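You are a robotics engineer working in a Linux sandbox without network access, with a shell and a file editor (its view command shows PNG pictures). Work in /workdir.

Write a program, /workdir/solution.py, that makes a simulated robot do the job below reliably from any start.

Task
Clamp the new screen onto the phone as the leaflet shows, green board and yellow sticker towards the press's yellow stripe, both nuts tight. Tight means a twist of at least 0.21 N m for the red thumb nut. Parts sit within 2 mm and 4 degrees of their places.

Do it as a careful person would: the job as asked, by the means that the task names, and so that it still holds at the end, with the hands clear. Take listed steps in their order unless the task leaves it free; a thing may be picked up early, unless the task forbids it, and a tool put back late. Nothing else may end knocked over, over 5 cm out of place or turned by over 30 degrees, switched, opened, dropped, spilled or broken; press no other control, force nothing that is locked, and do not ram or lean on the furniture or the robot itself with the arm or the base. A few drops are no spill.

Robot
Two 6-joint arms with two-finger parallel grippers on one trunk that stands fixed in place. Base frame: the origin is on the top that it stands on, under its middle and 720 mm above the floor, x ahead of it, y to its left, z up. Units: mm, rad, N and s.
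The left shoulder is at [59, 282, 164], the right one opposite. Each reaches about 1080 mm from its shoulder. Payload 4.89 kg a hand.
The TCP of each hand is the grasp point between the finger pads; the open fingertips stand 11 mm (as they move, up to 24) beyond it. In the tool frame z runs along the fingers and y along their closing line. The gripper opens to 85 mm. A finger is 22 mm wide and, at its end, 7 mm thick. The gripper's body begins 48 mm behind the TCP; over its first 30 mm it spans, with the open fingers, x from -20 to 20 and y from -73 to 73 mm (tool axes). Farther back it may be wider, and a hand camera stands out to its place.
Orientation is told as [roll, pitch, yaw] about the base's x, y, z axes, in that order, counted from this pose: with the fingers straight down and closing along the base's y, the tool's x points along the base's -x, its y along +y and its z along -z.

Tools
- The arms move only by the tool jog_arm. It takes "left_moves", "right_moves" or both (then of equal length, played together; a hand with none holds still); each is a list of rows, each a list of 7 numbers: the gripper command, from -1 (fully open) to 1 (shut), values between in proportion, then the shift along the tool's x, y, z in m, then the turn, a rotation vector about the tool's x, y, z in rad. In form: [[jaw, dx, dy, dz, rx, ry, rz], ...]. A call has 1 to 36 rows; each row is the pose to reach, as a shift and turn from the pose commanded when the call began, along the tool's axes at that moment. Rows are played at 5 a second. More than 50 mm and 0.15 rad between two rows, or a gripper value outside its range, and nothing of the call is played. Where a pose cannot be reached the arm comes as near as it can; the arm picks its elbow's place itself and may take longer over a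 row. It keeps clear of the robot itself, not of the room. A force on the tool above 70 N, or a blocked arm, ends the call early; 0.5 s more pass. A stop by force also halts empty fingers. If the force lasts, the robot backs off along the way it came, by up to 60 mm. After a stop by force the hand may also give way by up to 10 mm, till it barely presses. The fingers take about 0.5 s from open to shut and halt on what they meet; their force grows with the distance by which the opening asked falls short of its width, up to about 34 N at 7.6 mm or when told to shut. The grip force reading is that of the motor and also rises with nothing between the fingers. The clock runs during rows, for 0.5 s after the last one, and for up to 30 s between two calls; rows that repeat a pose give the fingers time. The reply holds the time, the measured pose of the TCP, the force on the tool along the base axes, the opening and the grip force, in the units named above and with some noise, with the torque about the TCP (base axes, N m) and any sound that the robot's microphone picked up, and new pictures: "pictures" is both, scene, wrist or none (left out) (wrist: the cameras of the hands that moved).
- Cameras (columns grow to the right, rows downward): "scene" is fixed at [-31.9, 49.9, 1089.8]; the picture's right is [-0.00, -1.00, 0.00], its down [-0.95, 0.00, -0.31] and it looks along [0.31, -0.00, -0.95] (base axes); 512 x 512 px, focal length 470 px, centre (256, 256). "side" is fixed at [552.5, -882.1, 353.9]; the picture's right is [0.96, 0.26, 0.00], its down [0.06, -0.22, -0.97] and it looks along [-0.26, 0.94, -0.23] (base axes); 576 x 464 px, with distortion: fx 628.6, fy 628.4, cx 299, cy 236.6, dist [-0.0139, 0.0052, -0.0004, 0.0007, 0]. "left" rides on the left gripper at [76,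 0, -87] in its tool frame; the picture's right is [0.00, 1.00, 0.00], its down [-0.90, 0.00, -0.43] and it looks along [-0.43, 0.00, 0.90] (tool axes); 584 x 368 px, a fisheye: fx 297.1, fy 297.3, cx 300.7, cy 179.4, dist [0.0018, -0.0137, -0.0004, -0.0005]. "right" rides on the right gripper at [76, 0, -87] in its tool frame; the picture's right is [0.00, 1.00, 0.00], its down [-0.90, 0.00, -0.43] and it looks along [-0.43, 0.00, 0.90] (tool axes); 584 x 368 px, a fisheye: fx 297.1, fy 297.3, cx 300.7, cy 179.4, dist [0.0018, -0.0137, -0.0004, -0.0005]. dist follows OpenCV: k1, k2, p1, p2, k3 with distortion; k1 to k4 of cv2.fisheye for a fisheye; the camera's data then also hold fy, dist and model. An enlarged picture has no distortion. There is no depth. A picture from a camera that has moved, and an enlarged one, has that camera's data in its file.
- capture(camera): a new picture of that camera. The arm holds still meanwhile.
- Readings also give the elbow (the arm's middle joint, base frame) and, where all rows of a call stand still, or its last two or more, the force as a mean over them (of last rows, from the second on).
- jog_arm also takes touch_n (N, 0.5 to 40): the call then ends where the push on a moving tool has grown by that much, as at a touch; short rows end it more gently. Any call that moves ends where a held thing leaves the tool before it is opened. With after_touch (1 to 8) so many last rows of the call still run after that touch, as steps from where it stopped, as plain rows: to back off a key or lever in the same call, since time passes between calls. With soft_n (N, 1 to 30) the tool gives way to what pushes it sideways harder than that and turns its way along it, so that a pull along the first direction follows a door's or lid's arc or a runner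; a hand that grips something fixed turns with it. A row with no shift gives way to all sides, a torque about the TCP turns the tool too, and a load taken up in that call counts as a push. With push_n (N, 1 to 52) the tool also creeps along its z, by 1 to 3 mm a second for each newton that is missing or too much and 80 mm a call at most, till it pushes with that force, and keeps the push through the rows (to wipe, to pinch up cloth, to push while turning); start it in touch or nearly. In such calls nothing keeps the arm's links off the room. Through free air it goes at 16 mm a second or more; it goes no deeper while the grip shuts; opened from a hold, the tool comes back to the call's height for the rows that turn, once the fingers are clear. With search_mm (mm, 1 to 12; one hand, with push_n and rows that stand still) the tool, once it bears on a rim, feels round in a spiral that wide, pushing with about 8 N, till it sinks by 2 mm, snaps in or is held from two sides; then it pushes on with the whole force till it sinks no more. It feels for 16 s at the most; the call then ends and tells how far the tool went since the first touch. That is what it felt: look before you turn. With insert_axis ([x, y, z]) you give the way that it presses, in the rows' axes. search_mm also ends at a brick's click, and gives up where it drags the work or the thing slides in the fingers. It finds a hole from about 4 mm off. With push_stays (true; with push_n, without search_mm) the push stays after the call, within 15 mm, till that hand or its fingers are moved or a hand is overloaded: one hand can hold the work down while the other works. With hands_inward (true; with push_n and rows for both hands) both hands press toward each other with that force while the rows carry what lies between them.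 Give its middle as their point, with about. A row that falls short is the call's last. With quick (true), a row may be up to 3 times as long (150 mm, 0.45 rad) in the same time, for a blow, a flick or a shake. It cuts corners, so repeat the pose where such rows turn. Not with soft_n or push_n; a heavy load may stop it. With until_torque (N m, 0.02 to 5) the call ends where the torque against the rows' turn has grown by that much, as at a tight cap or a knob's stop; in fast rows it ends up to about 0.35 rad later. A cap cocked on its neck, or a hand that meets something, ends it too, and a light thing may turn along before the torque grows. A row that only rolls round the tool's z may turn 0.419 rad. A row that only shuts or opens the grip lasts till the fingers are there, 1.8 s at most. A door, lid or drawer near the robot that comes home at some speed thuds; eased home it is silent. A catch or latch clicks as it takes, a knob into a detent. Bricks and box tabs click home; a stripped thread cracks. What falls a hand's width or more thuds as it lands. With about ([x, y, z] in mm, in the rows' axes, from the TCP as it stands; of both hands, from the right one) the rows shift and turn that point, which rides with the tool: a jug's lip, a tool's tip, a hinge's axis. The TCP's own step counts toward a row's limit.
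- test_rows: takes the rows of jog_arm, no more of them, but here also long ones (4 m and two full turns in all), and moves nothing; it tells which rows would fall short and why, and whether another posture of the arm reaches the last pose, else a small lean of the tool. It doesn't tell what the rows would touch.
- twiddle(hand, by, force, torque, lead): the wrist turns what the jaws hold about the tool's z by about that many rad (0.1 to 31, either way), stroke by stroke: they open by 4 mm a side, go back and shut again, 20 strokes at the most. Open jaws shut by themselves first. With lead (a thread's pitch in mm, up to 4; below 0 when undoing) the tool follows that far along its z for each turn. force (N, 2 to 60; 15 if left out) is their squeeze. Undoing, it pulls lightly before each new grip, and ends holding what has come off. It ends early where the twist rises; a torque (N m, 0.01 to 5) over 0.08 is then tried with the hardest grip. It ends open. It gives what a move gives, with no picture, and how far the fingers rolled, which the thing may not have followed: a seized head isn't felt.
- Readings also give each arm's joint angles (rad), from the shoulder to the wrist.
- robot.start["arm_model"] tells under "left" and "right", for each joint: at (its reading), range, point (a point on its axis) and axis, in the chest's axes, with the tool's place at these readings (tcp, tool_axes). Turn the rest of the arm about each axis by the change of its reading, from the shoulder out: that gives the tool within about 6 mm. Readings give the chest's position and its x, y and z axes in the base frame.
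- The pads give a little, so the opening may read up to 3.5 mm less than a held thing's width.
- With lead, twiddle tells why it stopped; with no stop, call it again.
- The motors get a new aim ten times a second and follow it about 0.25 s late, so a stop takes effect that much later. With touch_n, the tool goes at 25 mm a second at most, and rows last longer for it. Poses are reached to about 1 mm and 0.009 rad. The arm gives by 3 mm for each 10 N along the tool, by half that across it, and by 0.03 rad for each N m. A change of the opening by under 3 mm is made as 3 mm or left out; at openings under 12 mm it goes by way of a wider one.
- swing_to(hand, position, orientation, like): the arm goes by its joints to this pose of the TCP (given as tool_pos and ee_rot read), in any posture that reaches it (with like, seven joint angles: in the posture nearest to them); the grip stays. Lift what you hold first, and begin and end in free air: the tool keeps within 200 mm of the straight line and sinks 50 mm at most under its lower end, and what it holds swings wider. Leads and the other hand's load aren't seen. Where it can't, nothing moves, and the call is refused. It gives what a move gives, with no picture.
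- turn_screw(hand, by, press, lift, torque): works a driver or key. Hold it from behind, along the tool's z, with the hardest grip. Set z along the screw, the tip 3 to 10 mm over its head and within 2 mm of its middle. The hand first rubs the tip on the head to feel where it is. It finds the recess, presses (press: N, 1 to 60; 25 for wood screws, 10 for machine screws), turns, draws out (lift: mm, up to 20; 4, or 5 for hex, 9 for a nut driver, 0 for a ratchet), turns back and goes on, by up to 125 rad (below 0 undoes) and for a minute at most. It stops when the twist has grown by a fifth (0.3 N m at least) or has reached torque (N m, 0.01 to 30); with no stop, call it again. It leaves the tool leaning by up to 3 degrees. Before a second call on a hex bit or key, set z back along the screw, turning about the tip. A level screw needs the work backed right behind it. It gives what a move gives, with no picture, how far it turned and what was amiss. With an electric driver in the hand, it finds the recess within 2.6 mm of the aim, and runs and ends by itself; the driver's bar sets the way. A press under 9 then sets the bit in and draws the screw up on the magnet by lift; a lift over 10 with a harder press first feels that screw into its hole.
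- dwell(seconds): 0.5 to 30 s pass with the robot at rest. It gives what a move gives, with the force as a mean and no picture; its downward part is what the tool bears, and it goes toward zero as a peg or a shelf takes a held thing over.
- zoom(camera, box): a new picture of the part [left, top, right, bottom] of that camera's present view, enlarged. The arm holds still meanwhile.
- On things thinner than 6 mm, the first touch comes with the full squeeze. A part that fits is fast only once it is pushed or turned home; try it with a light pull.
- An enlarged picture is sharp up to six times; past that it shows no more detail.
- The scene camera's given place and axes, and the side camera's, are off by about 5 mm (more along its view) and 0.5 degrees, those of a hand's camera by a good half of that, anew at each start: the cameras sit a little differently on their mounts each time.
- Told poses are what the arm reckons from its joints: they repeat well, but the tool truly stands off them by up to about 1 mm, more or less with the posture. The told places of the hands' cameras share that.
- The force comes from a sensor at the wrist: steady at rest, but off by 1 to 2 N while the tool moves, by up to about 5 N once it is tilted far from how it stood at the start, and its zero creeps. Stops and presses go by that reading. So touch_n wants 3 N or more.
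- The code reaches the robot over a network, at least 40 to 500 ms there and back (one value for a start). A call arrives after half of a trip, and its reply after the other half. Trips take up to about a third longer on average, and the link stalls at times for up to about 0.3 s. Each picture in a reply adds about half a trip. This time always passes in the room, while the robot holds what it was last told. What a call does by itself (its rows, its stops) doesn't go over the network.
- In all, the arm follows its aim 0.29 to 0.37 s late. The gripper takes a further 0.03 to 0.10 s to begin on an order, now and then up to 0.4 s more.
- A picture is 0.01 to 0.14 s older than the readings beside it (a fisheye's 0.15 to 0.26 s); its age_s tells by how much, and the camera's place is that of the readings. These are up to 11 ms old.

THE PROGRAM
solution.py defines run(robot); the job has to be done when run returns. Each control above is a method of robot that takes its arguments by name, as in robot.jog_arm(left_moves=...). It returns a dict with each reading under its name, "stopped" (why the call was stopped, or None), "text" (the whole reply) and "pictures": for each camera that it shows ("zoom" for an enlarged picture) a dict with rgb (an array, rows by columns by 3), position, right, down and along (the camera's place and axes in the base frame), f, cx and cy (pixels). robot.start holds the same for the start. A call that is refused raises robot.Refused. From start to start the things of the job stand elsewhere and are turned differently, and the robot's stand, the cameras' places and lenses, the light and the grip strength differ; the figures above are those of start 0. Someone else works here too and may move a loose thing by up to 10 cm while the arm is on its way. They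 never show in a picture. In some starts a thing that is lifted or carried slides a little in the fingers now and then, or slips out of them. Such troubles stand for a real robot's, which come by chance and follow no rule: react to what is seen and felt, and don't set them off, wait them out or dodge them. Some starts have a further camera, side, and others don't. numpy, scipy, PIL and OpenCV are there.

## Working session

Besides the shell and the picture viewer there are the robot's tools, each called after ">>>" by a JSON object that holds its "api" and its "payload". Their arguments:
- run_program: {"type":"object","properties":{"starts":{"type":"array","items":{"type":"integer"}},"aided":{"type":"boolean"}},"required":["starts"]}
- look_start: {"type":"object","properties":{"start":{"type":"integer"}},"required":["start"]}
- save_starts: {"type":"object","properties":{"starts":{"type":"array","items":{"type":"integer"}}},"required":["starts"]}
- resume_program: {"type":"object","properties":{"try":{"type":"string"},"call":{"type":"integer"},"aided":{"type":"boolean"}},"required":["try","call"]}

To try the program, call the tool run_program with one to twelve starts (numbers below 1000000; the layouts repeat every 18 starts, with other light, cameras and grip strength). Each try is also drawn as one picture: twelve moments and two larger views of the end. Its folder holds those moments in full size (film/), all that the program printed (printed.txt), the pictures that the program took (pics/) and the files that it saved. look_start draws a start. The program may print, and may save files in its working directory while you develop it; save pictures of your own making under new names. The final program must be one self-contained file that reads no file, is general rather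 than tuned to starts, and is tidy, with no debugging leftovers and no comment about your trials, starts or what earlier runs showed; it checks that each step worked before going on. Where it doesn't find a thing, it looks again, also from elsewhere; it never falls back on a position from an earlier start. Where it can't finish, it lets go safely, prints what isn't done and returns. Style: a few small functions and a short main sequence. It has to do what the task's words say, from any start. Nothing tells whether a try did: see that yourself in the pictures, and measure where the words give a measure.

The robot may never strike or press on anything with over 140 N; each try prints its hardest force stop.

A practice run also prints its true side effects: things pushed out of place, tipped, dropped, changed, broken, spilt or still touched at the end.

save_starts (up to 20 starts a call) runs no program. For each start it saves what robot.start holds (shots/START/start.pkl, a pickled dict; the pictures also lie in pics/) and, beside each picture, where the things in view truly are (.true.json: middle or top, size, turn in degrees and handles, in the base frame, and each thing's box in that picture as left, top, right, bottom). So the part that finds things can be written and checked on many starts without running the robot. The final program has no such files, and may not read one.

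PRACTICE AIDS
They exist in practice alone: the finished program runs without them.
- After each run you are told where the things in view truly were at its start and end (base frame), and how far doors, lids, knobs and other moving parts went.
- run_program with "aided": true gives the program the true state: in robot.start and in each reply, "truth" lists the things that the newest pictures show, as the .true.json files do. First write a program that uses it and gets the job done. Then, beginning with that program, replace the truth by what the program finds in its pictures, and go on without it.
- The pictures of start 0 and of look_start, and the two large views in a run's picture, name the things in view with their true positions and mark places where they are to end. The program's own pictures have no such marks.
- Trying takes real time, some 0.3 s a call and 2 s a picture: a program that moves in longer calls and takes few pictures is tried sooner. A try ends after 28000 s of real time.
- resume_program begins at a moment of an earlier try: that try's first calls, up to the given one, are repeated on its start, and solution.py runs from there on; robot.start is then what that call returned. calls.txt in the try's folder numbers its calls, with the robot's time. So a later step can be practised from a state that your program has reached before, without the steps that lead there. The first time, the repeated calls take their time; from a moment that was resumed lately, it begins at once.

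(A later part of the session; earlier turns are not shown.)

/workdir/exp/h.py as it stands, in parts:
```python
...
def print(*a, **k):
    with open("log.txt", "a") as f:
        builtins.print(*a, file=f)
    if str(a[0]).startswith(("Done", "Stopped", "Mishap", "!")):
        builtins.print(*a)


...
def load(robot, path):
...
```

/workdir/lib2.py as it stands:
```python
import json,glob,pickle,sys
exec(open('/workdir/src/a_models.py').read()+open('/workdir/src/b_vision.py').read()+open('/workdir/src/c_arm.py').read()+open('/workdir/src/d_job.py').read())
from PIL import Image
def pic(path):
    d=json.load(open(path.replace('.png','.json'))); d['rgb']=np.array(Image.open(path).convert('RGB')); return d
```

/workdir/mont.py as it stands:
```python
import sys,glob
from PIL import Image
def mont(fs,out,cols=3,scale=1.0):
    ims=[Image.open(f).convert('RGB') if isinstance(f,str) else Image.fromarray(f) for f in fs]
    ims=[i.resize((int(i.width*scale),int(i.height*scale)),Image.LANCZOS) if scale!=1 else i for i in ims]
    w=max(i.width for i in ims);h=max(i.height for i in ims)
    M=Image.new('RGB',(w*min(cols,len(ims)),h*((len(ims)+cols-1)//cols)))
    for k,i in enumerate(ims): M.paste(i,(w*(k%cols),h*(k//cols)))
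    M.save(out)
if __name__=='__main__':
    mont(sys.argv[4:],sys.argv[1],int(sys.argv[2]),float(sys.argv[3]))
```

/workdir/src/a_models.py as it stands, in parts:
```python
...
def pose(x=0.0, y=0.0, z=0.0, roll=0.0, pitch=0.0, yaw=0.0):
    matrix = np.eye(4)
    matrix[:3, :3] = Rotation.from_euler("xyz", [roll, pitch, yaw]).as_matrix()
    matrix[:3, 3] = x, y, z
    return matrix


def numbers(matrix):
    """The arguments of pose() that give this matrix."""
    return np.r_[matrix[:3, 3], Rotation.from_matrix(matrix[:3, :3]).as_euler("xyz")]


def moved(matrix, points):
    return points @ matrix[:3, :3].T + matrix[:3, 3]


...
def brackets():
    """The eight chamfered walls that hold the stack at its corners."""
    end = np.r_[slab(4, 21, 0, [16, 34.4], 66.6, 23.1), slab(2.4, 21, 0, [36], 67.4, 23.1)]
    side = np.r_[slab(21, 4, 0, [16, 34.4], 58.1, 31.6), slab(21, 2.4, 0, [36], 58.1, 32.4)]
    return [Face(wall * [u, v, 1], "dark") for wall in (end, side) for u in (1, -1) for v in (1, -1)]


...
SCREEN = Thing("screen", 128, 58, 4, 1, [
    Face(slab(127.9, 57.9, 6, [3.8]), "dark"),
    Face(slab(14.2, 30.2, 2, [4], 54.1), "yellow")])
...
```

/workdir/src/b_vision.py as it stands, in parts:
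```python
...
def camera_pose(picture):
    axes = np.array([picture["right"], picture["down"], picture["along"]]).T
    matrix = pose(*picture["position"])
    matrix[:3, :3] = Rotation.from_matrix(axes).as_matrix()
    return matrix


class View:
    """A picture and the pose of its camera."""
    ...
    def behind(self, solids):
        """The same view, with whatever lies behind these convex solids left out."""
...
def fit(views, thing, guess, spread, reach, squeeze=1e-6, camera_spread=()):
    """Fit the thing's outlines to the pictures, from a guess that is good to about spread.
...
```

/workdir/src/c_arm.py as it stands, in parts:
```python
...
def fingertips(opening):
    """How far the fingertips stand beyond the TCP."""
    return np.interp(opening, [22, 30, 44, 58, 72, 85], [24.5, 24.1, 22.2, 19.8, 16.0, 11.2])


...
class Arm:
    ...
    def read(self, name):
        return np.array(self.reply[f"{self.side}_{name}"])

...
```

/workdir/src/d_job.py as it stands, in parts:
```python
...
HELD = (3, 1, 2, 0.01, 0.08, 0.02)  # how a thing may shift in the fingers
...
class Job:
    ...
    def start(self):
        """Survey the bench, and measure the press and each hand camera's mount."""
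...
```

```bash
cd /workdir && grep -n -A32 '===== screen' runs/041_start4/log.txt | cut -c1-200; grep -n -A60 '===== pressure' runs/041_start7/log.txt | cut -c1-220
```

```text
42:===== screen 323.4
43-saved 2 at call 111
44-  sighting [424.00 -16.00 0.00 | 0.00 0.00 90.00] 0.9
45-  plan left 19 0
46-  hover left [('[423.85 -19.04 6.98 | -0.24 0.09 91.24]', 0.8), ('[423.85 -19.04 6.98 | -0.25 0.09 91.24]', 0.8)]
47-  low [423.62 -19.17 7.52 | 0.02 0.00 91.27] 0.84
48-  grip [0.20 -0.31 -18.98 | -0.20 0.12 179.96] 58.0 33.5 [0.9 0.6 2.7]
49-  in hand [0.18 0.13 -19.20 | -0.17 0.13 179.97] 0.85 58.0 
50-  press [0.15 -0.01 -0.19 | -0.05 -0.00 -0.04] 0.81
51-  in hand [0.12 0.15 -19.08 | -0.17 0.09 179.98] 0.88 58.0 
52-  in hand [0.17 0.14 -19.13 | -0.17 0.08 179.98] 0.69 58.0 multi
53-  press [-0.32 0.15 -0.34 | -0.03 0.01 -0.07] 0.89
54-  KEY 130 jog_arm stopped in row 9 (left hand) the force on the tool changed by as much as was asked; the commanded pose now lies on the row's line, as far along as the tool got
55-  in hand [0.41 0.73 -17.09 | -0.17 2.94 -179.30] 0.61 58.0 multi
56-  down False [-0.12 -0.68 4.35 | -0.26 2.82 0.53] [0.8 0.2 1.3] [-0.01  0.07  0.01]
57-  in hand [0.18 0.15 -19.09 | -0.17 0.08 -180.00] 0.66 58.0 multi
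58-  press [-0.31 0.46 -0.21 | -0.03 0.04 -0.03] 0.86
59-  KEY 136 jog_arm stopped in row 9 (left hand) the force on the tool changed by as much as was asked; the commanded pose now lies on the row's line, as far along as the tool got
60-  in hand [0.42 0.71 -17.12 | -0.12 2.89 -179.32] 0.61 58.0 multi
61-  down False [-0.39 -0.66 4.10 | -0.49 2.85 0.57] [0.9 0.4 1.9] [-0.05  0.08  0.  ]
62-  in hand [0.19 0.15 -19.10 | -0.14 0.07 -179.98] 0.65 58.0 multi
63-  press [-0.45 0.38 -0.38 | -0.03 0.05 -0.02] 0.85
64-  KEY 142 jog_arm stopped in row 9 (left hand) the force on the tool changed by as much as was asked; the commanded pose now lies on the row's line, as far along as the tool got
65-  in hand [0.44 0.66 -17.08 | -0.18 3.07 -179.38] 0.59 58.0 multi
66-  down False [0.20 -0.57 4.41 | -0.38 3.08 0.51] [ 1.3 -0.5  1.9] [0.01 0.11 0.  ]
67-  in hand [0.21 0.17 -19.12 | -0.17 0.08 -179.97] 0.66 58.0 multi
68-  press [-0.27 0.18 -0.29 | -0.03 0.05 -0.09] 0.84
69-  KEY 148 jog_arm stopped in row 9 (left hand) the force on the tool changed by as much as was asked; the commanded pose now lies on the row's line, as far along as the tool got
70-  in hand [0.47 0.57 -17.19 | -0.30 2.97 -179.48] 0.61 58.0 multi
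71-  down False [-0.85 -0.76 3.90 | -0.10 2.80 0.61] [0.9 0.9 1.3] [-0.03  0.13  0.  ]
72-  in hand [0.20 0.17 -19.12 | -0.23 0.08 -179.96] 0.66 58.0 multi
73-  press [-0.15 0.27 -0.30 | -0.03 0.06 -0.09] 0.85
74-  KEY 154 jog_arm stopped in row 9 (left hand) the force on the tool changed by as much as was asked; the commanded pose now lies on the row's line, as far along as the tool got
73:===== pressure bar 345.2
74-saved 4 at call 143
75-  sighting [360.00 -18.00 0.00 | 0.00 0.00 90.00] 0.94
76-  plan right 25 -30
77-  hover right [('[360.64 -39.52 -0.96 | 0.01 -0.22 90.31]', 0.67), ('[360.64 -39.51 -0.96 | 0.01 -0.23 90.31]', 0.67)]
78-  plan right 3 0
79-  hover right [('[360.76 -38.00 -1.29 | -0.01 -0.16 90.32]', 0.63), ('[360.74 -33.69 -1.32 | -0.01 -0.19 90.32]', 0.63)]
80-  low [360.74 -40.10 -0.96 | -0.01 -0.25 90.30] 0.62
81-  KEY 153 jog_arm stopped in row 6 (right hand) the force on the tool changed by as much as was asked; the commanded pose now lies on the row's line, as far along as the tool got
82-Mishap: the fingers met something beside the pressure bar.
83-  TROUBLE the fingers met something beside the pressure bar stopped in row 6 (right hand): the force on the tool changed by as much as was asked; the commanded pose now lies on the row's line, as far along as the tool
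84-  press [-0.16 -0.14 0.11 | -0.01 -0.04 0.13] 0.91
85-  seated [0.53 1.35 -12.51 | -0.33 1.44 -0.08] 0.05
86-  press [-0.63 0.00 0.02 | -0.01 -0.00 -0.00] 0.91
87-  seated [-1.68 -0.86 1.45 | 0.52 -2.22 1.31] 0.05
88-  press [0.64 -0.01 -0.15 | -0.03 -0.05 -0.01] 0.93
89-  seated [-1.84 1.75 0.92 | -0.80 -2.99 -2.06] 0.04
90-  sighting [358.00 -20.00 0.00 | 0.00 0.00 90.00] 0.94
91-  plan right 28 -30
92-  hover right [('[360.77 -19.86 -0.36 | -0.00 -0.22 90.30]', 0.93), ('[360.77 -19.86 -0.36 | -0.00 -0.21 90.30]', 0.93), ('[360.86 -19.84 -0.51 | -0.72 -0.30 90.31]', 0.93)]
93-  low [360.44 -19.47 -0.39 | -0.01 -0.23 90.38] 1.0
94-  KEY 179 jog_arm stopped in row 7 (right hand) the force on the tool changed by as much as was asked; the commanded pose now lies on the row's line, as far along as the tool got
95-  hook [-0.04 0.01 0.70 | 0.17 -0.11 0.13] [-0.2 -0.3  0.2]
96-  pulled [-0.01 -130.29 0.60 | 0.17 -0.11 0.13] [0.1 1.  0.7]
97-Mishap: the fingers met something beside the pressure bar.
98-  TROUBLE the fingers met something beside the pressure bar None
99-  press [0.00 -0.07 -0.03 | -0.02 -0.04 -0.05] 0.93
100-  seated [0.19 -0.66 -5.81 | 0.62 1.17 -0.82] 0.07
101-  press [-0.38 0.13 0.08 | -0.01 -0.02 0.07] 0.91
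102-  seated [-1.60 0.81 6.84 | 0.01 -7.81 3.00] 0.05
103-  press [0.37 0.02 -0.01 | -0.03 -0.04 -0.00] 0.94
104-  seated [0.00 0.00 0.00 | 0.00 0.00 -0.00] 0.0
105-  sighting [362.00 -144.00 0.00 | 0.00 0.00 90.00] 0.76
106-  plan right 16 15
107-  hover right [('[362.09 -143.57 -0.44 | 0.05 -0.42 90.37]', 0.91), ('[362.09 -143.59 -0.45 | 0.03 -0.45 90.37]', 0.91), ('[362.00 -143.60 -0.42 | 0.76 -0.45 90.37]', 0.91)]
108-  low [362.23 -143.00 -0.55 | -0.05 -0.47 90.33] 1.0
109-  grip [-14.84 -0.18 -22.86 | 0.06 -0.12 -0.08] 49.9 22.4 [-0.4 -1.2  0. ]
110-  in hand [-14.35 0.09 -22.95 | 0.05 0.19 -0.10] 1.0 49.9 
111-  press [0.42 0.31 -0.24 | -0.03 -0.08 -0.12] 0.81
112-  in hand [-14.25 0.08 -22.87 | 0.01 0.34 -0.10] 1.0 49.9 
113-  in hand [-14.07 0.10 -22.91 | -0.03 0.38 -0.11] 0.97 49.9 
114-  in hand [-14.08 0.11 -22.71 | -0.03 0.47 -0.12] 0.89 49.9 
115-  down True [-0.00 0.13 -0.31 | 0.08 0.07 -0.11] [ 0.  -1.  -0.3] [0.19 0.   0.01]
116-  press [-0.60 -0.43 0.09 | -0.01 -0.02 0.13] 0.75
117-  seated [-0.27 0.20 -0.41 | -0.02 -0.37 -0.10] 0.91
118-===== collar 544.2
119-saved 5 at call 229
120-  sighting [424.00 -92.00 0.00 | 0.00 0.00 0.00] 0.96
121-  plan right 1 0
122-  hover right [('[425.88 -90.49 -0.08 | -0.10 0.27 -1.92]', 0.64)]
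123-  low [425.60 -90.69 0.05 | -0.19 0.33 2.05] 0.92
124-  grip [-0.34 -0.24 -26.15 | -0.24 0.04 -44.98] 21.8 22.9 [-0.1 -0.3 -0.4]
125-  in hand [-0.03 -0.00 -26.38 | -0.16 -0.06 0.00] 0.78 21.8 
126-  press [0.56 0.66 0.01 | -0.00 -0.00 -0.07] 0.92
127-  in hand [0.45 0.01 -26.96 | -0.15 -0.79 0.00] 0.79 21.8 
128-  in hand [0.36 -0.00 -26.86 | -0.14 -0.85 0.00] 0.84 21.8 
129-  in hand [0.28 -0.01 -26.80 | -0.12 -0.79 0.00] 0.77 21.8 
130-  down True [-0.33 -0.06 -0.60 | -0.12 0.01 -0.16] [-0.5 -0.3  0.1] [ 0.06 -0.02  0.  ]
131-  press [-0.46 -0.38 0.10 | -0.01 -0.01 0.10] 0.93
132-  seated [-0.11 -0.13 0.23 | -0.21 -0.95 0.00] 0.79
133-===== collar 580.7
```

```bash
cd /workdir && ls runs/041_start4/pics | grep png | tr '\n' ' ' | cut -c1-900; sed -n 74,100p runs/041_start4/log.txt | cut -c1-160; python3 mont.py /tmp/m.png 2 1.0 runs/041_start4/pics/12[4-9]_zoom.png runs/041_start4/pics/13[0-3]_zoom.png
```

```text
000_left.png 000_right.png 000_scene.png 000_side.png 009_left.png 013_left.png 016_zoom.png 020_zoom.png 024_zoom.png 027_zoom.png 042_right.png 046_right.png 052_zoom.png 056_right.png 060_right.png 066_zoom.png 069_zoom.png 072_zoom.png 074_zoom.png 079_right.png 082_zoom.png 086_zoom.png 091_zoom.png 092_zoom.png 095_zoom.png 098_zoom.png 103_zoom.png 104_zoom.png 118_left.png 120_zoom.png 124_zoom.png 129_zoom.png 130_zoom.png 133_zoom.png 136_zoom.png 141_zoom.png 142_zoom.png 146_left.png 148_zoom.png 152_zoom.png 156_zoom.png 157_zoom.png 161_zoom.png 164_zoom.png 167_zoom.png 171_zoom.png 174_zoom.png 177_zoom.png 180_zoom.png 184_zoom.png 187_zoom.png 190_zoom.png 194_zoom.png 195_zoom.png 207_right.png 209_zoom.png 213_zoom.png 218_zoom.png 219_zoom.png 222_zoom.png 225_zoom.png 229_zoom.png 230_zoom.png 242_left.png 244_zoom.png 248_zoom.png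 252_zoom.png 253_zoom.png 256_zoom
  KEY 154 jog_arm stopped in row 9 (left hand) the force on the tool changed by as much as was asked; the commanded pose now lies on the row's line, as far alon
  in hand [0.21 0.17 -19.14 | -0.15 0.13 -179.96] 0.62 58.0 multi
  down False [-0.35 0.80 2.56 | -0.41 0.07 0.06] [2.1 0.2 1.4] [-0.03  0.14  0.  ]
  press [-0.36 0.33 -0.16 | -0.01 -0.00 -0.06] 0.89
  seated [0.16 0.48 1.46 | 0.71 -0.18 0.08] 0.72
===== blue pad 417.5
saved 3 at call 160
  sighting [108.00 -112.00 0.00 | 0.00 0.00 95.00] 0.95
  plan right 2 0
  hover right [('[107.22 -113.08 0.24 | -0.18 0.06 93.74]', 1.0), ('[107.22 -113.08 0.24 | -0.19 0.07 93.74]', 1.0)]
  low [106.72 -112.73 0.41 | 0.04 0.19 93.72] 1.0
  grip [0.28 0.31 -21.69 | 0.16 -0.04 -0.19] 55.6 33.4 [-0.8 -0.7  2.7]
  in hand [0.18 0.03 -21.69 | 0.24 -0.07 -0.18] 0.95 55.6 
  press [1.01 1.45 0.03 | -0.02 -0.01 0.01] 0.86
  in hand [0.12 0.04 -21.75 | 0.29 -0.19 -0.16] 0.91 55.6 
  in hand [0.16 0.05 -21.97 | 0.31 -0.21 -0.17] 0.82 55.6 
  press [0.12 -0.54 0.27 | -0.02 -0.02 0.05] 0.91
  in hand [0.54 0.05 -21.94 | 0.30 -0.19 -0.17] 0.9 55.6 
  down True [0.34 -0.29 1.28 | 0.21 0.06 0.07] [-0.1 -2.1  7. ] [0.07 0.14 0.03]
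  press [-0.16 -0.50 0.02 | -0.01 -0.01 0.07] 0.92
  seated [0.38 -0.10 1.47 | 1.40 0.57 0.11] 1.0
===== pressure bar 494.4
saved 4 at call 192
  sighting [342.00 160.00 0.00 | 0.00 0.00 0.00] 0.89
  plan left 1 0
  hover left [('[342.67 160.55 0.23 | 0.05 -0.48 -1.83]', 0.89), ('[342.67 160.55 0.22 | 0.05 -0.48 -1.83]', 0.88)]
  low [343.35 160.89 -0.30 | 0.07 -0.38 -1.78] 1.0
```

View /tmp/m.png

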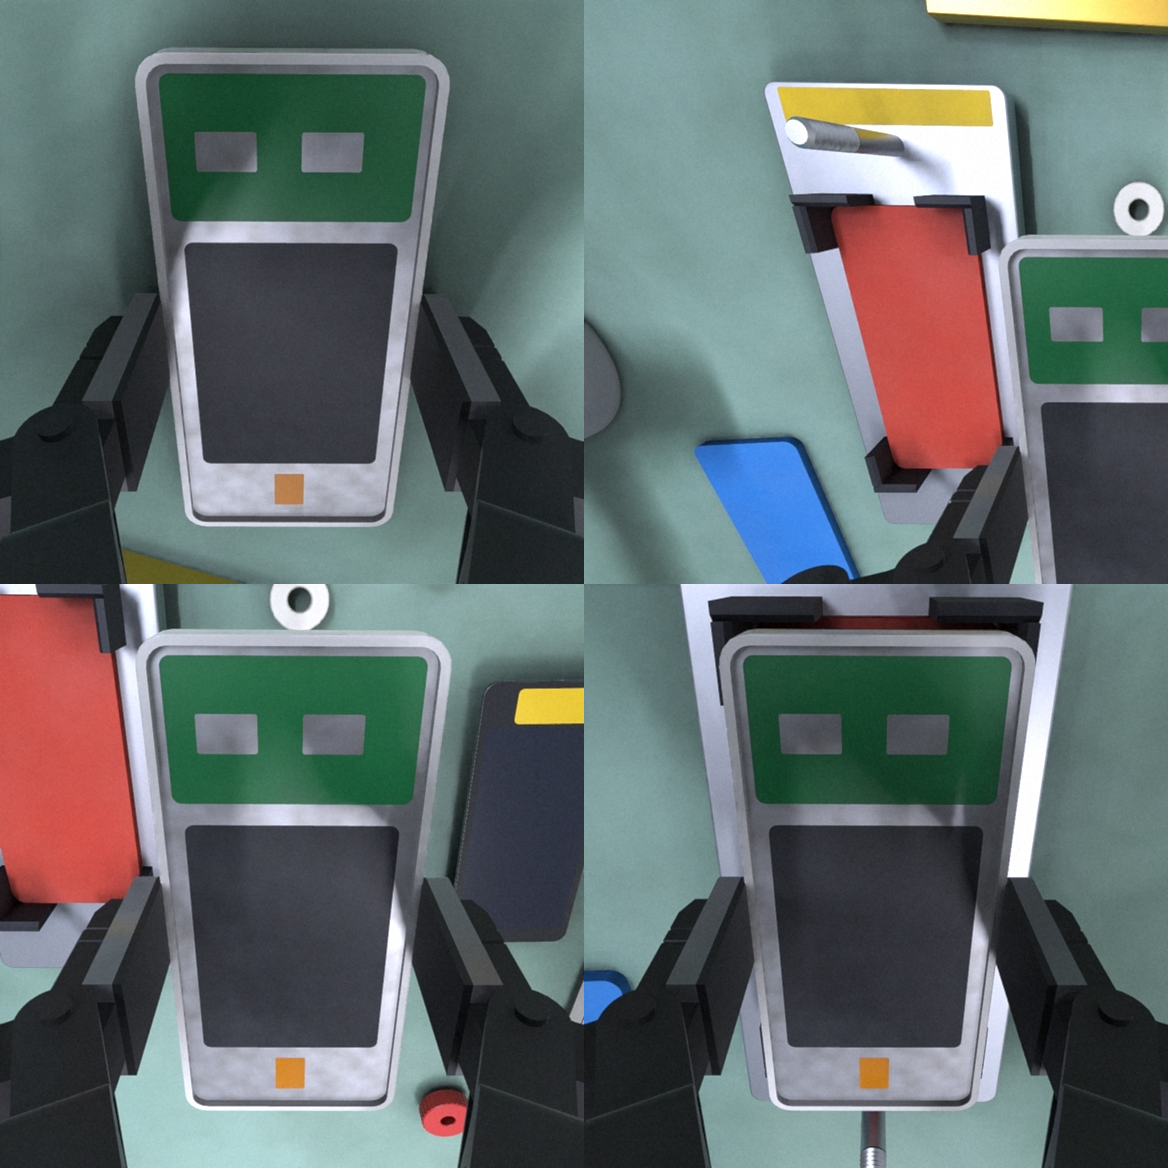

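```bash
cd /workdir && P=runs/041_start4/pics; python3 mont.py /tmp/m.png 3 0.8 $P/148_zoom.png $P/161_zoom.png $P/164_zoom.png $P/190_zoom.png $P/195_zoom.png $P/142_zoom.png; grep -n -B3 -A14 '===== phone' runs/041_start4/log.txt | cut -c1-150 | tail -16; cat runs/041_start4/printed.txt | tail -30
```

```text
25-  seated [0.69 -0.34 0.25 | -0.02 0.56 0.09] 0.85
26:===== phone body 229.9
27-saved 1 at call 78
28-  sighting [368.00 282.00 0.00 | 0.00 0.00 115.00] 0.55
29-  plan left 3 0
30-  hover left [('[368.03 285.28 0.23 | 0.01 0.38 113.07]', 0.95), ('[368.03 285.28 0.22 | 0.01 0.38 113.07]', 0.95)]
31-  low [368.78 285.34 0.48 | 0.03 0.06 113.22] 0.98
32-  grip [0.30 0.28 -21.22 | -0.20 0.18 -179.91] 58.0 34.2 [0.4 0.1 0. ]
33-  in hand [0.46 0.14 -21.74 | -0.14 0.06 -179.90] 0.99 58.0 
34-  press [-0.86 -0.93 -0.10 | -0.04 -0.01 0.01] 0.81
35-  in hand [0.49 0.13 -21.79 | -0.07 0.10 -179.93] 0.87 58.0 
36-  in hand [0.47 0.14 -21.75 | -0.06 0.08 -179.92] 0.79 58.0 
37-  press [0.04 -0.05 -0.38 | -0.01 0.03 -0.04] 0.87
38-  in hand [0.50 0.13 -21.78 | -0.05 0.11 -179.92] 0.88 58.0 
39-  down True [-0.37 -0.20 0.09 | -0.09 0.08 -0.14] [0.9 0.5 2.8] [ 0.06  0.14 -0.01]
40-  press [0.09 -0.34 -0.05 | -0.02 -0.01 0.01] 0.88
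Done: the screen is clamped and both nuts are tight.
```

View /tmp/m.png

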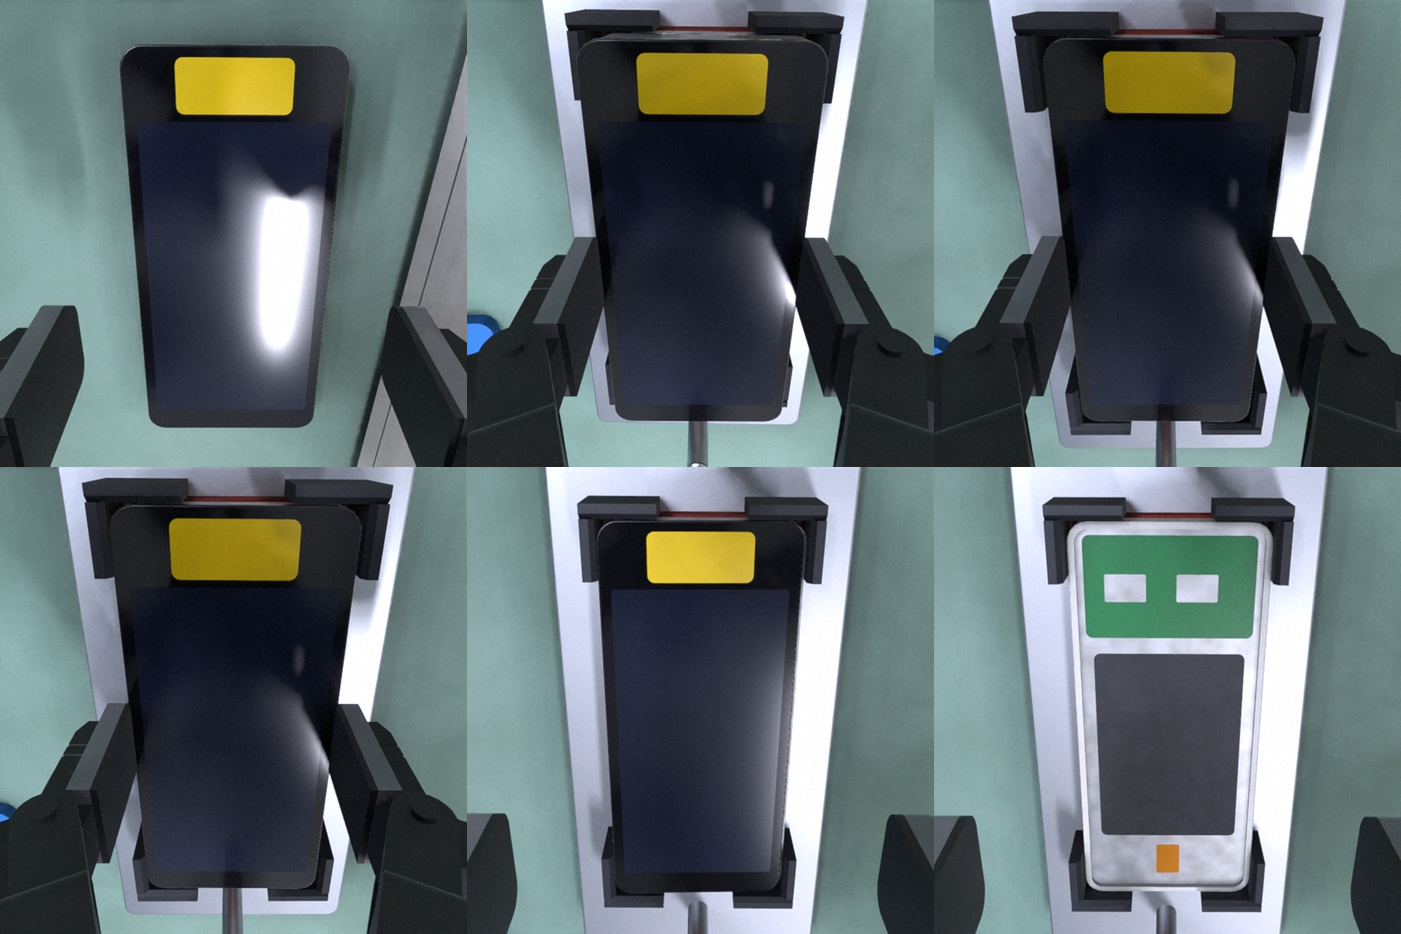

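```bash
cd /workdir && for d in runs/0{23,28,41}_*; do echo "## $d"; awk '/===== phone/,/===== pressure/' $d/log.txt | grep -E '=====|down|seated' | cut -c1-110 | tr '\n' ';' | sed 's/  */ /g; s/=====/\n  /g'; echo; done; cat shots/0/pics/*right.true.json | python3 -c "
import json,sys
d=json.load(sys.stdin)
for e in (d if isinstance(d,list) else d.get('things',d)): print(e)
" | cut -c1-250
```

```text
## runs/023_start0

## runs/023_start13

## runs/023_start17

## runs/023_start6

## runs/028_start11

## runs/028_start16

## runs/028_start2

## runs/028_start3

## runs/028_start6

## runs/028_start8

## runs/041_start1

## runs/041_start10

   phone body 296.2; down True [-0.12 0.17 -0.14 | -0.00 -0.06 0.04] [ 0.4 -0.3 1.5] [ 0.18 0.06 -0.01]; seated [-0.01 -0.05 -0.43 | 0.01 -0.21 0.05] 0.88;
   screen 345.1; down True [-0.22 -0.37 1.23 | -0.54 -0.01 -0.09] [-0.6 -0.7 5.1] [-0.02 -0.06 -0.01]; seated [0.19 -0.26 0.20 | 0.01 -0.29 -0.05] 0.68;
   blue pad 385.3; down True [-0.55 0.05 -0.32 | 0.03 0.07 0.24] [ 0.4 -1.2 1.7] [0.13 0.11 0.05]; seated [0.12 -0.25 0.56 | -0.04 0.44 0.21] 1.0;
   pressure bar 455.4;
## runs/041_start12

   phone body 223.4; seated [1.88 0.71 -4.01 | -0.31 4.80 -179.18] 0.09; seated [-1.56 -0.49 14.23 | -0.66 -0.73 0.41] 0.15; seated [-1.70 0.78 12.73 | 0.55 -0.01 0.23] 0.19; seated [1.61 0.71 -3.99 | -0.25 4.98 -179.21] 0.09; seated [-1.46 -0.55 13.92 | -0.55 -0.51 0.34] 0.15; seated [-0.12 0.20 -8.71 | 0.37 0.57 -179.82] 0.22; seated [1.54 0.74 -3.63 | -0.39 4.76 -179.16] 0.09; seated [-1.63 -0.50 14.25 | -0.70 -0.86 0.43] 0.15; seated [-1.76 0.91 12.57 | 0.58 -0.02 0.25] 0.2; seated [1.29 0.51 -5.41 | 0.69 -2.81 0.58] 0.09; seated [-1.51 -0.49 14.44 | -0.62 -0.97 0.49] 0.15; seated [-1.68 0.80 12.76 | 0.49 0.02 0.28] 0.19; seated [1.37 0.50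 -4.79 | 0.51 -3.52 0.65] 0.09; seated [-1.38 -0.31 14.67 | -0.38 -1.61 0.66] 0.15; seated [-1.68 0.77 12.67 | 0.51 -0.12 0.21] 0.2; seated [1.85 0.64 -4.06 | -0.27 4.75 -179.21] 0.09; seated [-1.53 -0.58 14.42 | -0.60 -0.90 0.46] 0.15; seated [-1.70 0.78 12.81 | 0.58 0.06 0.28] 0.19; seated [1.53 0.66 -3.83 | -0.45 5.00 -179.16] 0.09; seated [-1.79 -0.01 15.95 | -0.54 0.52 -0.03] 0.16; seated [-0.18 0.14 -8.95 | -0.50 -0.47 0.18] 0.2; seated [1.35 0.50 -5.90 | 0.75 -2.42 0.49] 0.09; seated [-1.51 -0.61 14.07 | -0.57 -0.96 0.45] 0.15; seated [-1.77 0.70 12.63 | 0.58 0.08 0.26] 0.19;
## runs/041_start15

   phone body 180.2; down True [-0.29 -0.22 0.01 | -0.11 0.04 0.10] [-0.7 1. 3.6] [-0.13 0.01 0.03]; seated [-0.10 -0.30 0.25 | 0.03 0.04 0.14] 0.89;
   screen 265.2; down True [-0.40 -0.32 2.21 | -0.24 0.17 0.05] [-0.6 2.3 7.5] [-0.1 -0.11 0.01]; seated [-0.36 -0.05 0.43 | 0.20 -0.08 -0.03] 0.7;
   blue pad 310.9; down True [-0.25 0.25 0.37 | 0.08 0.04 -0.14] [-1. 1.6 3.7] [-0.09 -0.07 0.03]; seated [-0.05 0.13 0.50 | 0.09 -0.48 -0.20] 0.97;
   pressure bar 345.9;
## runs/041_start4

   phone body 229.9; down True [-0.37 -0.20 0.09 | -0.09 0.08 -0.14] [0.9 0.5 2.8] [ 0.06 0.14 -0.01]; seated [-0.32 -0.27 -0.01 | -0.09 0.13 -0.09] 0.89;
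   screen 323.4; down False [-0.12 -0.68 4.35 | -0.26 2.82 0.53] [0.8 0.2 1.3] [-0.01 0.07 0.01]; down False [-0.39 -0.66 4.10 | -0.49 2.85 0.57] [0.9 0.4 1.9] [-0.05 0.08 0. ]; down False [0.20 -0.57 4.41 | -0.38 3.08 0.51] [ 1.3 -0.5 1.9] [0.01 0.11 0. ]; down False [-0.85 -0.76 3.90 | -0.10 2.80 0.61] [0.9 0.9 1.3] [-0.03 0.13 0. ]; down False [-0.35 0.80 2.56 | -0.41 0.07 0.06] [2.1 0.2 1.4] [-0.03 0.14 0. ]; seated [0.16 0.48 1.46 | 0.71 -0.18 0.08] 0.72;
   blue pad 417.5; down True [0.34 -0.29 1.28 | 0.21 0.06 0.07] [-0.1 -2.1 7. ] [0.07 0.14 0.03]; seated [0.38 -0.10 1.47 | 1.40 0.57 0.11] 1.0;
   pressure bar 494.4;
## runs/041_start5

   phone body 181.6; down True [0.43 -0.08 0.28 | 0.06 0.06 -0.10] [ 0.1 -1.2 3.8] [0.05 0.08 0.02]; seated [0.14 0.31 -0.12 | 0.11 0.10 -0.08] 0.94;
   screen 237.6; down True [0.13 -0.13 1.04 | 0.35 0.11 -0.23] [-0.3 1.1 5.7] [ 0.07 0.2 -0.02]; seated [0.26 -0.28 0.28 | 0.18 -0.01 -0.11] 0.72;
   blue pad 283.6; down True [-1.18 -0.24 -0.32 | 0.08 -0.14 0.13] [-0.6 -0.4 3.9] [0.21 0.02 0. ]; seated [-0.36 -0.20 0.58 | 0.02 -0.19 0.12] 0.91;
   pressure bar 356.4;
## runs/041_start7

   phone body 191.4; down True [0.38 0.09 0.07 | 0.03 -0.07 -0.26] [-0.8 -1.1 2.3] [ 0.06 -0.03 0.04]; seated [0.44 -0.07 -0.42 | 0.01 0.12 -0.20] 0.94;
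   screen 251.5; down True [0.06 -0.18 2.03 | -0.14 0.07 0.05] [ 1.7 -2. 6.6] [0.09 0.09 0.01]; seated [0.03 -0.20 0.26 | 0.10 -0.11 -0.02] 0.72;
   blue pad 302.4; down True [-0.06 0.06 0.31 | 0.16 -0.01 -0.43] [-0.5 -0.5 3. ] [-0.07 -0.04 -0.01]; seated [0.05 0.03 0.23 | 0.05 -0.08 -0.42] 0.93;
   pressure bar 345.2;
## runs/041_start9

   phone body 189.4; seated [1.93 0.01 -4.38 | 0.17 4.57 179.98] 0.08; seated [-1.87 -0.50 13.81 | -0.44 -0.51 0.29] 0.17; seated [-2.09 0.78 12.59 | 0.81 0.50 0.27] 0.24; down True [-0.21 -0.26 0.32 | -0.18 -0.10 -0.08] [-0.6 -0.5 3.4] [0.22 0.15 0.02]; seated [-0.32 0.10 -0.25 | -0.00 -0.12 -0.09] 0.85;
   screen 377.6; down False [-0.23 -0.26 2.87 | 0.33 0.06 -0.04] [ 0.1 -0.4 1.8] [0.03 0.04 0.02]; seated [-0.32 -0.16 0.40 | 0.02 -0.19 -0.14] 0.68;
   blue pad 421.5; seated [0.08 -0.00 9.68 | 0.03 -0.22 -0.04] 0.15; seated [-1.35 0.10 2.23 | -0.03 -0.29 -0.10] 0.08; seated [-1.09 -0.02 -1.02 | -0.08 -0.33 -0.22] 0.09; seated [1.00 4.84 1.51 | 1.51 0.62 -0.18] 0.44; seated [0.30 6.13 2.76 | 1.25 0.43 -0.19] 0.41; seated [0.05 0.97 7.39 | 0.02 0.36 0.02] 0.36; down True [0.26 -0.00 -0.54 | -0.05 0.04 -0.04] [-0.3 1.6 0.5] [-0.1 -0.06 0.01]; seated [-0.06 0.02 0.54 | -0.02 0.38 -0.02] 0.98;
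   pressure bar 719.3;
{'name': 'red press pad', 'centre': [136.0, 119.0, 3.0], 'size': [128.0, 58.0, 6.0], 'yaw': 15.0, 'tilt': 0, 'foot_top_z': [0.0, 6.0]}
{'name': 'white phone body', 'centre': [415.0, 293.0, 4.0], 'size': [128.0, 58.0, 8.0], 'yaw': -160.0, 'tilt': 0, 'foot_top_z': [0.0, 8.0]}
{'name': 'new phone screen', 'centre': [474.0, 66.0, 10.0], 'size': [128.0, 58.0, 4.0], 'yaw': -89.0, 'tilt': 0, 'foot_top_z': [8.0, 12.0], 'box': [508, -40, 591, 38]}
{'name': 'blue press pad', 'centre': [303.0, -157.0, 3.0], 'size': [128.0, 58.0, 6.0], 'yaw': -74.0, 'tilt': 0, 'foot_top_z': [0.0, 6.0], 'box': [362, -146, 469, -104]}
{'name': 'gold pressure bar', 'centre': [382.0, 63.0, 5.0], 'size': [202.0, 50.0, 10.0], 'yaw': -84.0, 'tilt': 0, 'foot_top_z': [0.0, 10.0], 'box': [471, -106, 593, -3]}
{'name': 'white collar', 'centre': [388.0, -180.0, 5.0], 'size': [22.0, 22.0, 9.0], 'yaw': 31.0, 'tilt': 0, 'foot_top_z': [0.0, 9.0], 'box': [386, -114, 414, -93]}
{'name': 'white collar', 'centre': [173.0, -42.0, 5.0], 'size': [22.0, 22.0, 9.0], 'yaw': 117.0, 'tilt': 0, 'foot_top_z': [0.0, 9.0]}
{'name': 'red thumb nut', 'centre': [521.0, -155.0, 8.0], 'size': [30.0, 30.0, 15.0], 'yaw': 83.0, 'tilt': 0, 'foot_top_z': [0.0, 15.0], 'box': [408, -24, 441, 8]}
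{'name': 'red thumb nut', 'centre': [386.0, -127.0, 8.0], 'size': [30.0, 30.0, 15.0], 'yaw': -69.0, 'tilt': 0, 'foot_top_z': [0.0, 15.0], 'box': [421, -112, 461, -80]}
{'name': 'small white monitor', 'centre': [505.0, -385.0, 43.0], 'size': [110.0, 14.0, 78.0], 'yaw': -90.0, 'tilt': 0, 'foot_top_z': [4.0, 82.0], 'box': [140, -57, 273, -6]}
{'name': 'screen press leaflet', 'centre': [627.0, 135.0, 133.0], 'size': [420.0, 193.0, 265.0], 'yaw': -91.0, 'tilt': 0, 'foot_top_z': [0.0, 265.0], 'box': [442, 0, 627, 269]}
{'name': 'monitor rest', 'centre': [505.0, -385.0, 9.0], 'size': [80.0, 44.0, 18.0], 'yaw': -90.0, 'tilt': 0, 'foot_top_z': [0.0, 18.0], 'box': [188, -27, 259, -4]}
{'name': 'short orange spacer', 'centre': [430.0, -357.0, 10.0], 'size': [30.0, 30.0, 20.0], 'yaw': -90.0, 'tilt': 0, 'foot_top_z': [0.0, 20.0], 'box': [227, -100, 265, -70]}
{'name': 'black thumb nut', 'centre': [423.0, -280.0, 8.0], 'size': [26.0, 26.0, 15.0], 'yaw': -90.0, 'tilt': 0, 'foot_top_z': [0.0, 15.0], 'box': [304, -103, 330, -82]}
{'name': 'long black spacer', 'centre': [430.0, -425.0, 28.0], 'size': [30.0, 30.0, 55.0], 'yaw': -90.0, 'tilt': 0, 'foot_top_z': [0.0, 55.0], 'box': [148, -108, 217, -54]}
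{'name': 'black thumb nut', 'centre': [365.0, -280.0, 8.0], 'size': [26.0, 26.0, 15.0], 'yaw': -90.0, 'tilt': 0, 'foot_top_z': [0.0, 15.0], 'box': [304, -137, 329, -118]}awk: fatal: cannot open file `runs/023_start0/log.txt' for reading: No such file or directory
awk: fatal: cannot open file `runs/023_start13/log.txt' for reading: No such file or directory
awk: fatal: cannot open file `runs/023_start17/log.txt' for reading: No such file or directory
awk: fatal: cannot open file `runs/023_start6/log.txt' for reading: No such file or directory
awk: fatal: cannot open file `runs/028_start11/log.txt' for reading: No such file or directory
awk: fatal: cannot open file `runs/028_start16/log.txt' for reading: No such file or directory
awk: fatal: cannot open file `runs/028_start2/log.txt' for reading: No such file or directory
awk: fatal: cannot open file `runs/028_start3/log.txt' for reading: No such file or directory
awk: fatal: cannot open file `runs/028_start6/log.txt' for reading: No such file or directory
awk: fatal: cannot open file `runs/028_start8/log.txt' for reading: No such file or directory
```

```bash
cd /workdir && cat > /tmp/t1.py <<'E'
exec(open('/workdir/lib2.py').read())
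def ctx(run,k,side):
    c,st=pickle.load(open(f'{run}/state_{k}.pkl','rb'))
    a=[a for a in st['arms'] if a['side']==side][0]
    lens=a['lens']
    return st,a
run='/workdir/runs/041_start4'
st,a=ctx(run,2,'left')
st0=pickle.load(open('/workdir/shots/4/start.pkl','rb'))
p0=pose(*st0['left_tool_pos'],*st0['left_ee_rot']); nom=inv(p0)@camera_pose(st0['pictures']['left'])
press=st['press']
held=pose(0.17,0.14,-19.13,0,0,np.pi)
pivot = pose(z=-fingertips(58) + 2)
for n in (161,164,171,177,190):
    p=pic(f'{run}/pics/{n}_zoom.png'); hand=camera_pose(p)@inv(nom); v=View(p,hand@a['mount'])
    for name,vv in (('plain',v),('masked',v.behind([moved(press,f.points) for f in brackets()]))):
        out=[]
        for pitch in (0,0.15,-0.15):
          for x,z in ((0,0),(4,0),(0,-3)):
            slide=pivot@pose(x,0,z,0,pitch)@inv(pivot)
            seen,s,_=fit([vv],SCREEN,hand@slide@held,HELD,2+128/50)
            h=numbers(inv(hand)@seen)
            out.append(f'{h[0]:.1f},{h[2]:.1f},{np.degrees(h[4]):.1f}:{s:.2f}')
        print(n,name,' '.join(out))
E
python3 /tmp/t1.py
```

```text
161 plain 0.2,-19.1,0.1:0.70 0.2,-19.1,0.1:0.70 0.2,-19.2,0.1:0.70 0.2,-19.1,0.1:0.70 0.5,-19.2,-0.0:0.49 0.2,-19.2,0.1:0.70 0.2,-19.1,0.1:0.70 0.2,-19.2,0.1:0.70 0.2,-19.2,0.1:0.70
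161 masked 0.2,-19.1,0.1:0.83 0.2,-19.1,0.1:0.83 0.2,-19.2,0.1:0.83 0.2,-19.1,0.1:0.84 1.6,-19.5,-0.5:0.53 0.2,-19.2,0.1:0.84 0.2,-19.1,0.1:0.83 0.2,-19.2,0.1:0.83 0.2,-19.2,0.1:0.84
164 plain 0.4,-17.1,2.9:0.61 0.4,-17.1,2.9:0.61 0.2,-19.1,0.1:0.61 0.2,-19.1,0.1:0.61 7.2,-19.0,0.3:0.36 0.2,-19.1,0.1:0.61 0.4,-17.1,3.0:0.61 0.3,-11.3,9.8:0.50 0.4,-17.1,3.0:0.61
164 masked 0.2,-19.1,0.1:0.83 0.2,-19.1,0.1:0.84 0.2,-19.2,0.1:0.84 0.2,-19.1,0.1:0.84 2.2,-19.6,-0.7:0.48 0.2,-19.2,0.1:0.82 0.2,-19.1,0.1:0.83 0.2,-19.1,0.1:0.83 0.2,-19.2,0.1:0.83
171 plain 0.4,-17.1,2.9:0.61 0.4,-17.1,2.9:0.61 0.2,-19.2,0.1:0.61 0.2,-19.1,0.1:0.61 7.2,-19.0,0.2:0.35 0.2,-19.2,0.1:0.61 0.4,-17.1,2.9:0.61 0.4,-17.2,2.9:0.62 0.4,-17.2,2.9:0.61
171 masked 0.2,-19.2,0.1:0.84 0.2,-19.2,0.1:0.84 0.2,-19.2,0.1:0.84 0.2,-19.2,0.1:0.84 2.4,-19.7,-0.8:0.51 0.2,-19.2,0.1:0.85 0.2,-19.2,0.1:0.84 0.2,-19.2,0.1:0.84 0.2,-19.2,0.1:0.84
177 plain 0.4,-17.1,3.1:0.59 0.5,-17.1,3.1:0.59 0.2,-19.1,0.1:0.59 0.2,-19.1,0.1:0.60 7.5,-19.0,0.2:0.35 0.2,-19.1,0.1:0.59 0.5,-17.1,3.1:0.59 0.4,-15.9,4.2:0.44 0.5,-17.1,3.1:0.60
177 masked 0.2,-19.1,0.1:0.82 0.2,-19.2,0.1:0.82 0.2,-19.2,0.1:0.82 0.2,-19.1,0.1:0.82 2.4,-19.7,-0.9:0.50 0.2,-19.2,0.1:0.82 0.2,-19.2,0.1:0.82 0.2,-19.2,0.1:0.82 0.2,-19.2,0.1:0.81
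190 plain 0.2,-19.1,0.1:0.62 0.4,-17.2,2.8:0.61 0.2,-19.2,0.1:0.62 0.2,-19.1,0.1:0.62 6.8,-19.0,0.3:0.36 0.2,-19.2,0.1:0.62 0.4,-17.2,2.8:0.61 0.4,-17.2,2.8:0.61 0.4,-17.2,2.8:0.61
190 masked 0.2,-19.2,0.1:0.85 0.2,-19.2,0.1:0.85 0.2,-19.2,0.1:0.85 0.2,-19.2,0.1:0.84 2.4,-19.7,-0.8:0.51 0.2,-19.2,0.1:0.85 0.2,-19.2,0.1:0.85 0.2,-19.2,0.1:0.85 0.2,-19.2,0.1:0.85
```

```bash
cd /workdir && python3 - <<'E'
import glob,collections,re
st=collections.defaultdict(list)
for d in sorted(glob.glob('runs/0[2-5]*')):
    import os
    for f in (d+'/log.txt',d+'/printed.txt'):
        if not os.path.exists(f): continue
        step=None
        for l in open(f):
            if l.startswith('====='): step=' '.join(l.split()[1:-1])
            if l.startswith('  low '): st[step].append(float(l.split()[-1]))
for k,v in st.items(): print(k,sorted(v))
E
ls runs/041_start7/pics | grep -E 'right.png' | tr '\n' ' '; grep -n capture runs/041_start7/calls.txt | sed -n 1,14p | cut -c1-100
```

```text
red pad [0.0, 0.0, 0.96, 1.0, 1.0, 1.0, 1.0, 1.0, 1.0, 1.0, 1.0, 1.0, 1.0, 1.0, 1.0, 1.0, 1.0, 1.0, 1.0, 1.0, 1.0, 1.0, 1.0, 1.0]
phone body [0.98, 0.98, 0.99, 1.0, 1.0, 1.0, 1.0, 1.0, 1.0, 1.0, 1.0, 1.0, 1.0, 1.0, 1.0, 1.0, 1.0, 1.0]
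screen [0.78, 0.82, 0.82, 0.82, 0.83, 0.84, 0.84, 0.85, 0.85, 0.85, 0.85, 0.86, 0.87, 0.87, 0.88, 0.89]
blue pad [0.0, 0.03, 0.34, 0.36, 0.36, 0.36, 0.37, 0.37, 0.43, 0.46, 0.48, 0.48, 0.85, 0.88, 0.89, 0.89, 1.0, 1.0, 1.0, 1.0, 1.0, 1.0, 1.0, 1.0, 1.0, 1.0, 1.0, 1.0, 1.0, 1.0, 1.0, 1.0, 1.0]
pressure bar [0.62, 0.98, 0.99, 0.99, 0.99, 0.99, 0.99, 1.0, 1.0, 1.0, 1.0, 1.0, 1.0, 1.0, 1.0, 1.0, 1.0]
collar [0.0, 0.92, 0.93, 0.93, 0.94, 0.95, 0.96, 0.96, 0.96, 0.97, 0.97, 0.98, 0.98, 0.98, 0.98, 0.99, 0.99, 0.99, 0.99, 1.0, 1.0, 1.0, 1.0, 1.0, 1.0, 1.0, 1.0, 1.0, 1.0, 1.0]
thumb nut [0.0, 0.81, 0.81, 0.83, 0.89, 0.9, 0.91, 0.93, 0.94, 0.94, 0.94, 0.95, 0.96, 0.96, 0.96, 0.97, 0.97, 0.97, 0.97, 0.97, 0.97, 0.97, 0.97, 0.98, 0.98, 0.98, 0.98, 0.98, 0.99]
None [0.11, 0.66, 0.86, 0.9, 0.92, 0.92, 0.93, 0.94, 0.95, 0.96, 0.97, 0.98, 0.99, 0.99, 0.99, 0.99, 1.0, 1.0, 1.0, 1.0, 1.0, 1.0, 1.0, 1.0, 1.0, 1.0, 1.0, 1.0]
000_right.png 041_right.png 045_right.png 065_right.png 094_right.png 124_right.png 152_right.png 179_right.png 182_right.png 203_right.png 206_right.png 211_right.png 237_right.png 241_right.png 245_right.png 273_right.png 300_right.png 335_right.png 417_right.png 5:5 18.9 s capture
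8:8 29.3 s capture
27:27 97.3 s capture
30:30 107.1 s capture
45:45 159.0 s capture
70:70 212.3 s capture
96:96 267.8 s capture
121:121 314.1 s capture
146:146 352.3 s capture
149:149 355.2 s capture
168:168 388.9 s capture
171:171 398.7 s capture
175:175 409.5 s capture
199:199 475.8 s capture
```

```bash
cd /workdir && P=runs/041_start7/pics; ls $P | grep png | sed -n '40,62p' | tr '\n' ' '; python3 mont.py /tmp/m.png 2 1.0 $P/179_right.png $P/182_right.png $P/184_zoom.png $P/203_right.png $P/206_right.png $P/208_zoom.png
```

```text
139_zoom.png 143_zoom.png 147_zoom.png 148_zoom.png 152_right.png 154_zoom.png 158_zoom.png 163_zoom.png 164_zoom.png 167_zoom.png 170_zoom.png 174_zoom.png 175_zoom.png 179_right.png 182_right.png 184_zoom.png 192_zoom.png 193_zoom.png 195_zoom.png 196_zoom.png 198_zoom.png 199_zoom.png 203_right.png Traceback (most recent call last):
  File "/workdir/mont.py", line 11, in <module>
    mont(sys.argv[4:],sys.argv[1],int(sys.argv[2]),float(sys.argv[3]))
    ~~~~^^^^^^^^^^^^^^^^^^^^^^^^^^^^^^^^^^^^^^^^^^^^^^^^^^^^^^^^^^^^^^
  File "/workdir/mont.py", line 4, in mont
    ims=[Image.open(f).convert('RGB') if isinstance(f,str) else Image.fromarray(f) for f in fs]
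         ~~~~~~~~~~^^^
    fp = builtins.open(filename, "rb")
FileNotFoundError: [Errno 2] No such file or directory: 'runs/041_start7/pics/208_zoom.png'
```

View /tmp/m.png

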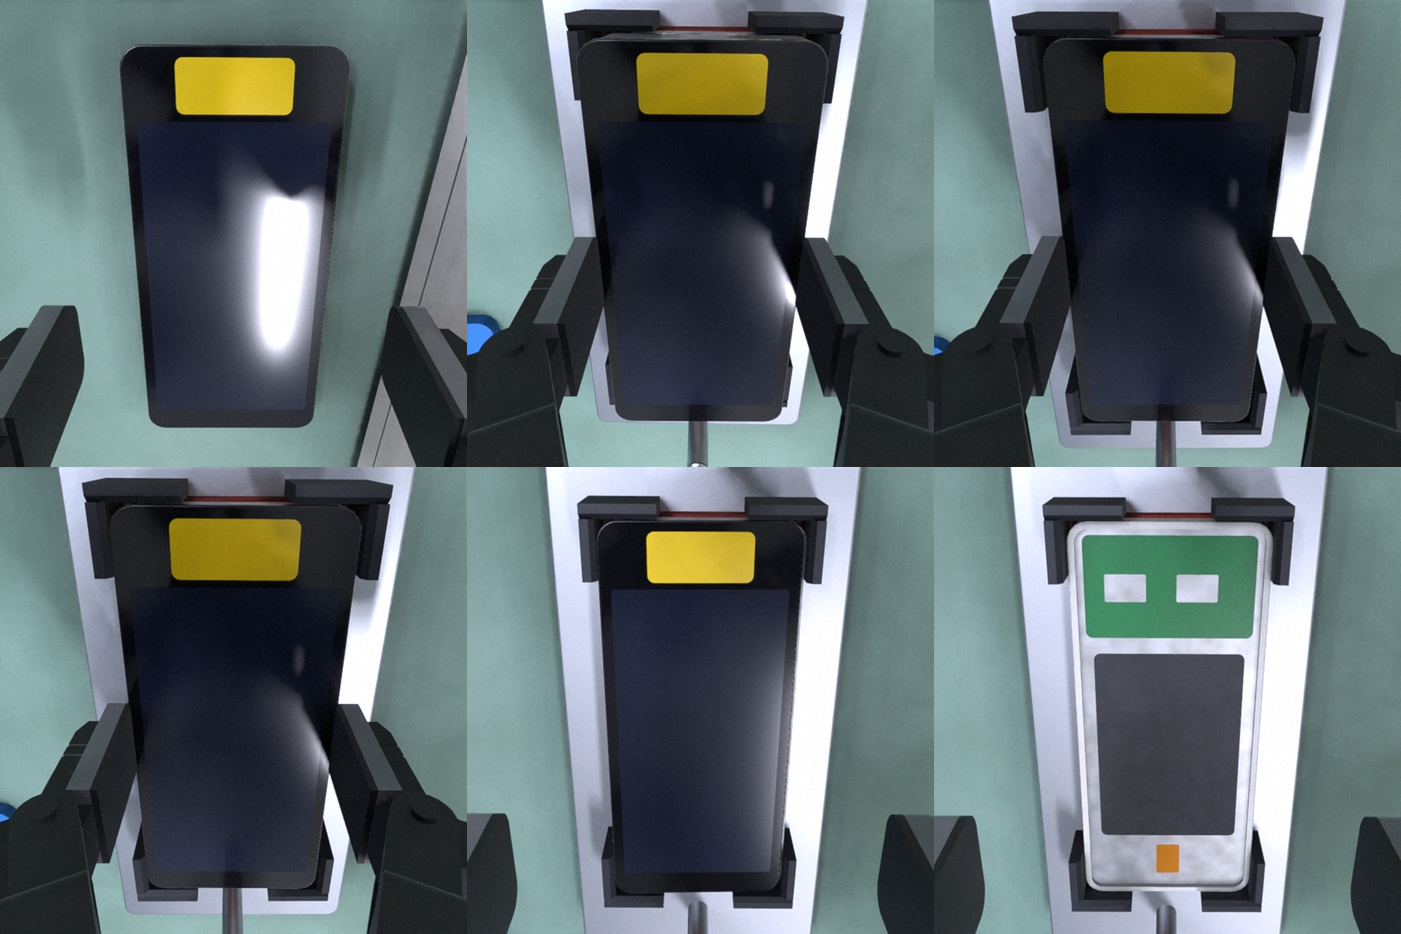

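```bash
cd /workdir && P=runs/041_start7/pics; python3 mont.py /tmp/m2.png 2 0.9 $P/179_right.png $P/182_right.png $P/184_zoom.png $P/211_right.png
```

```text
(no output)
```

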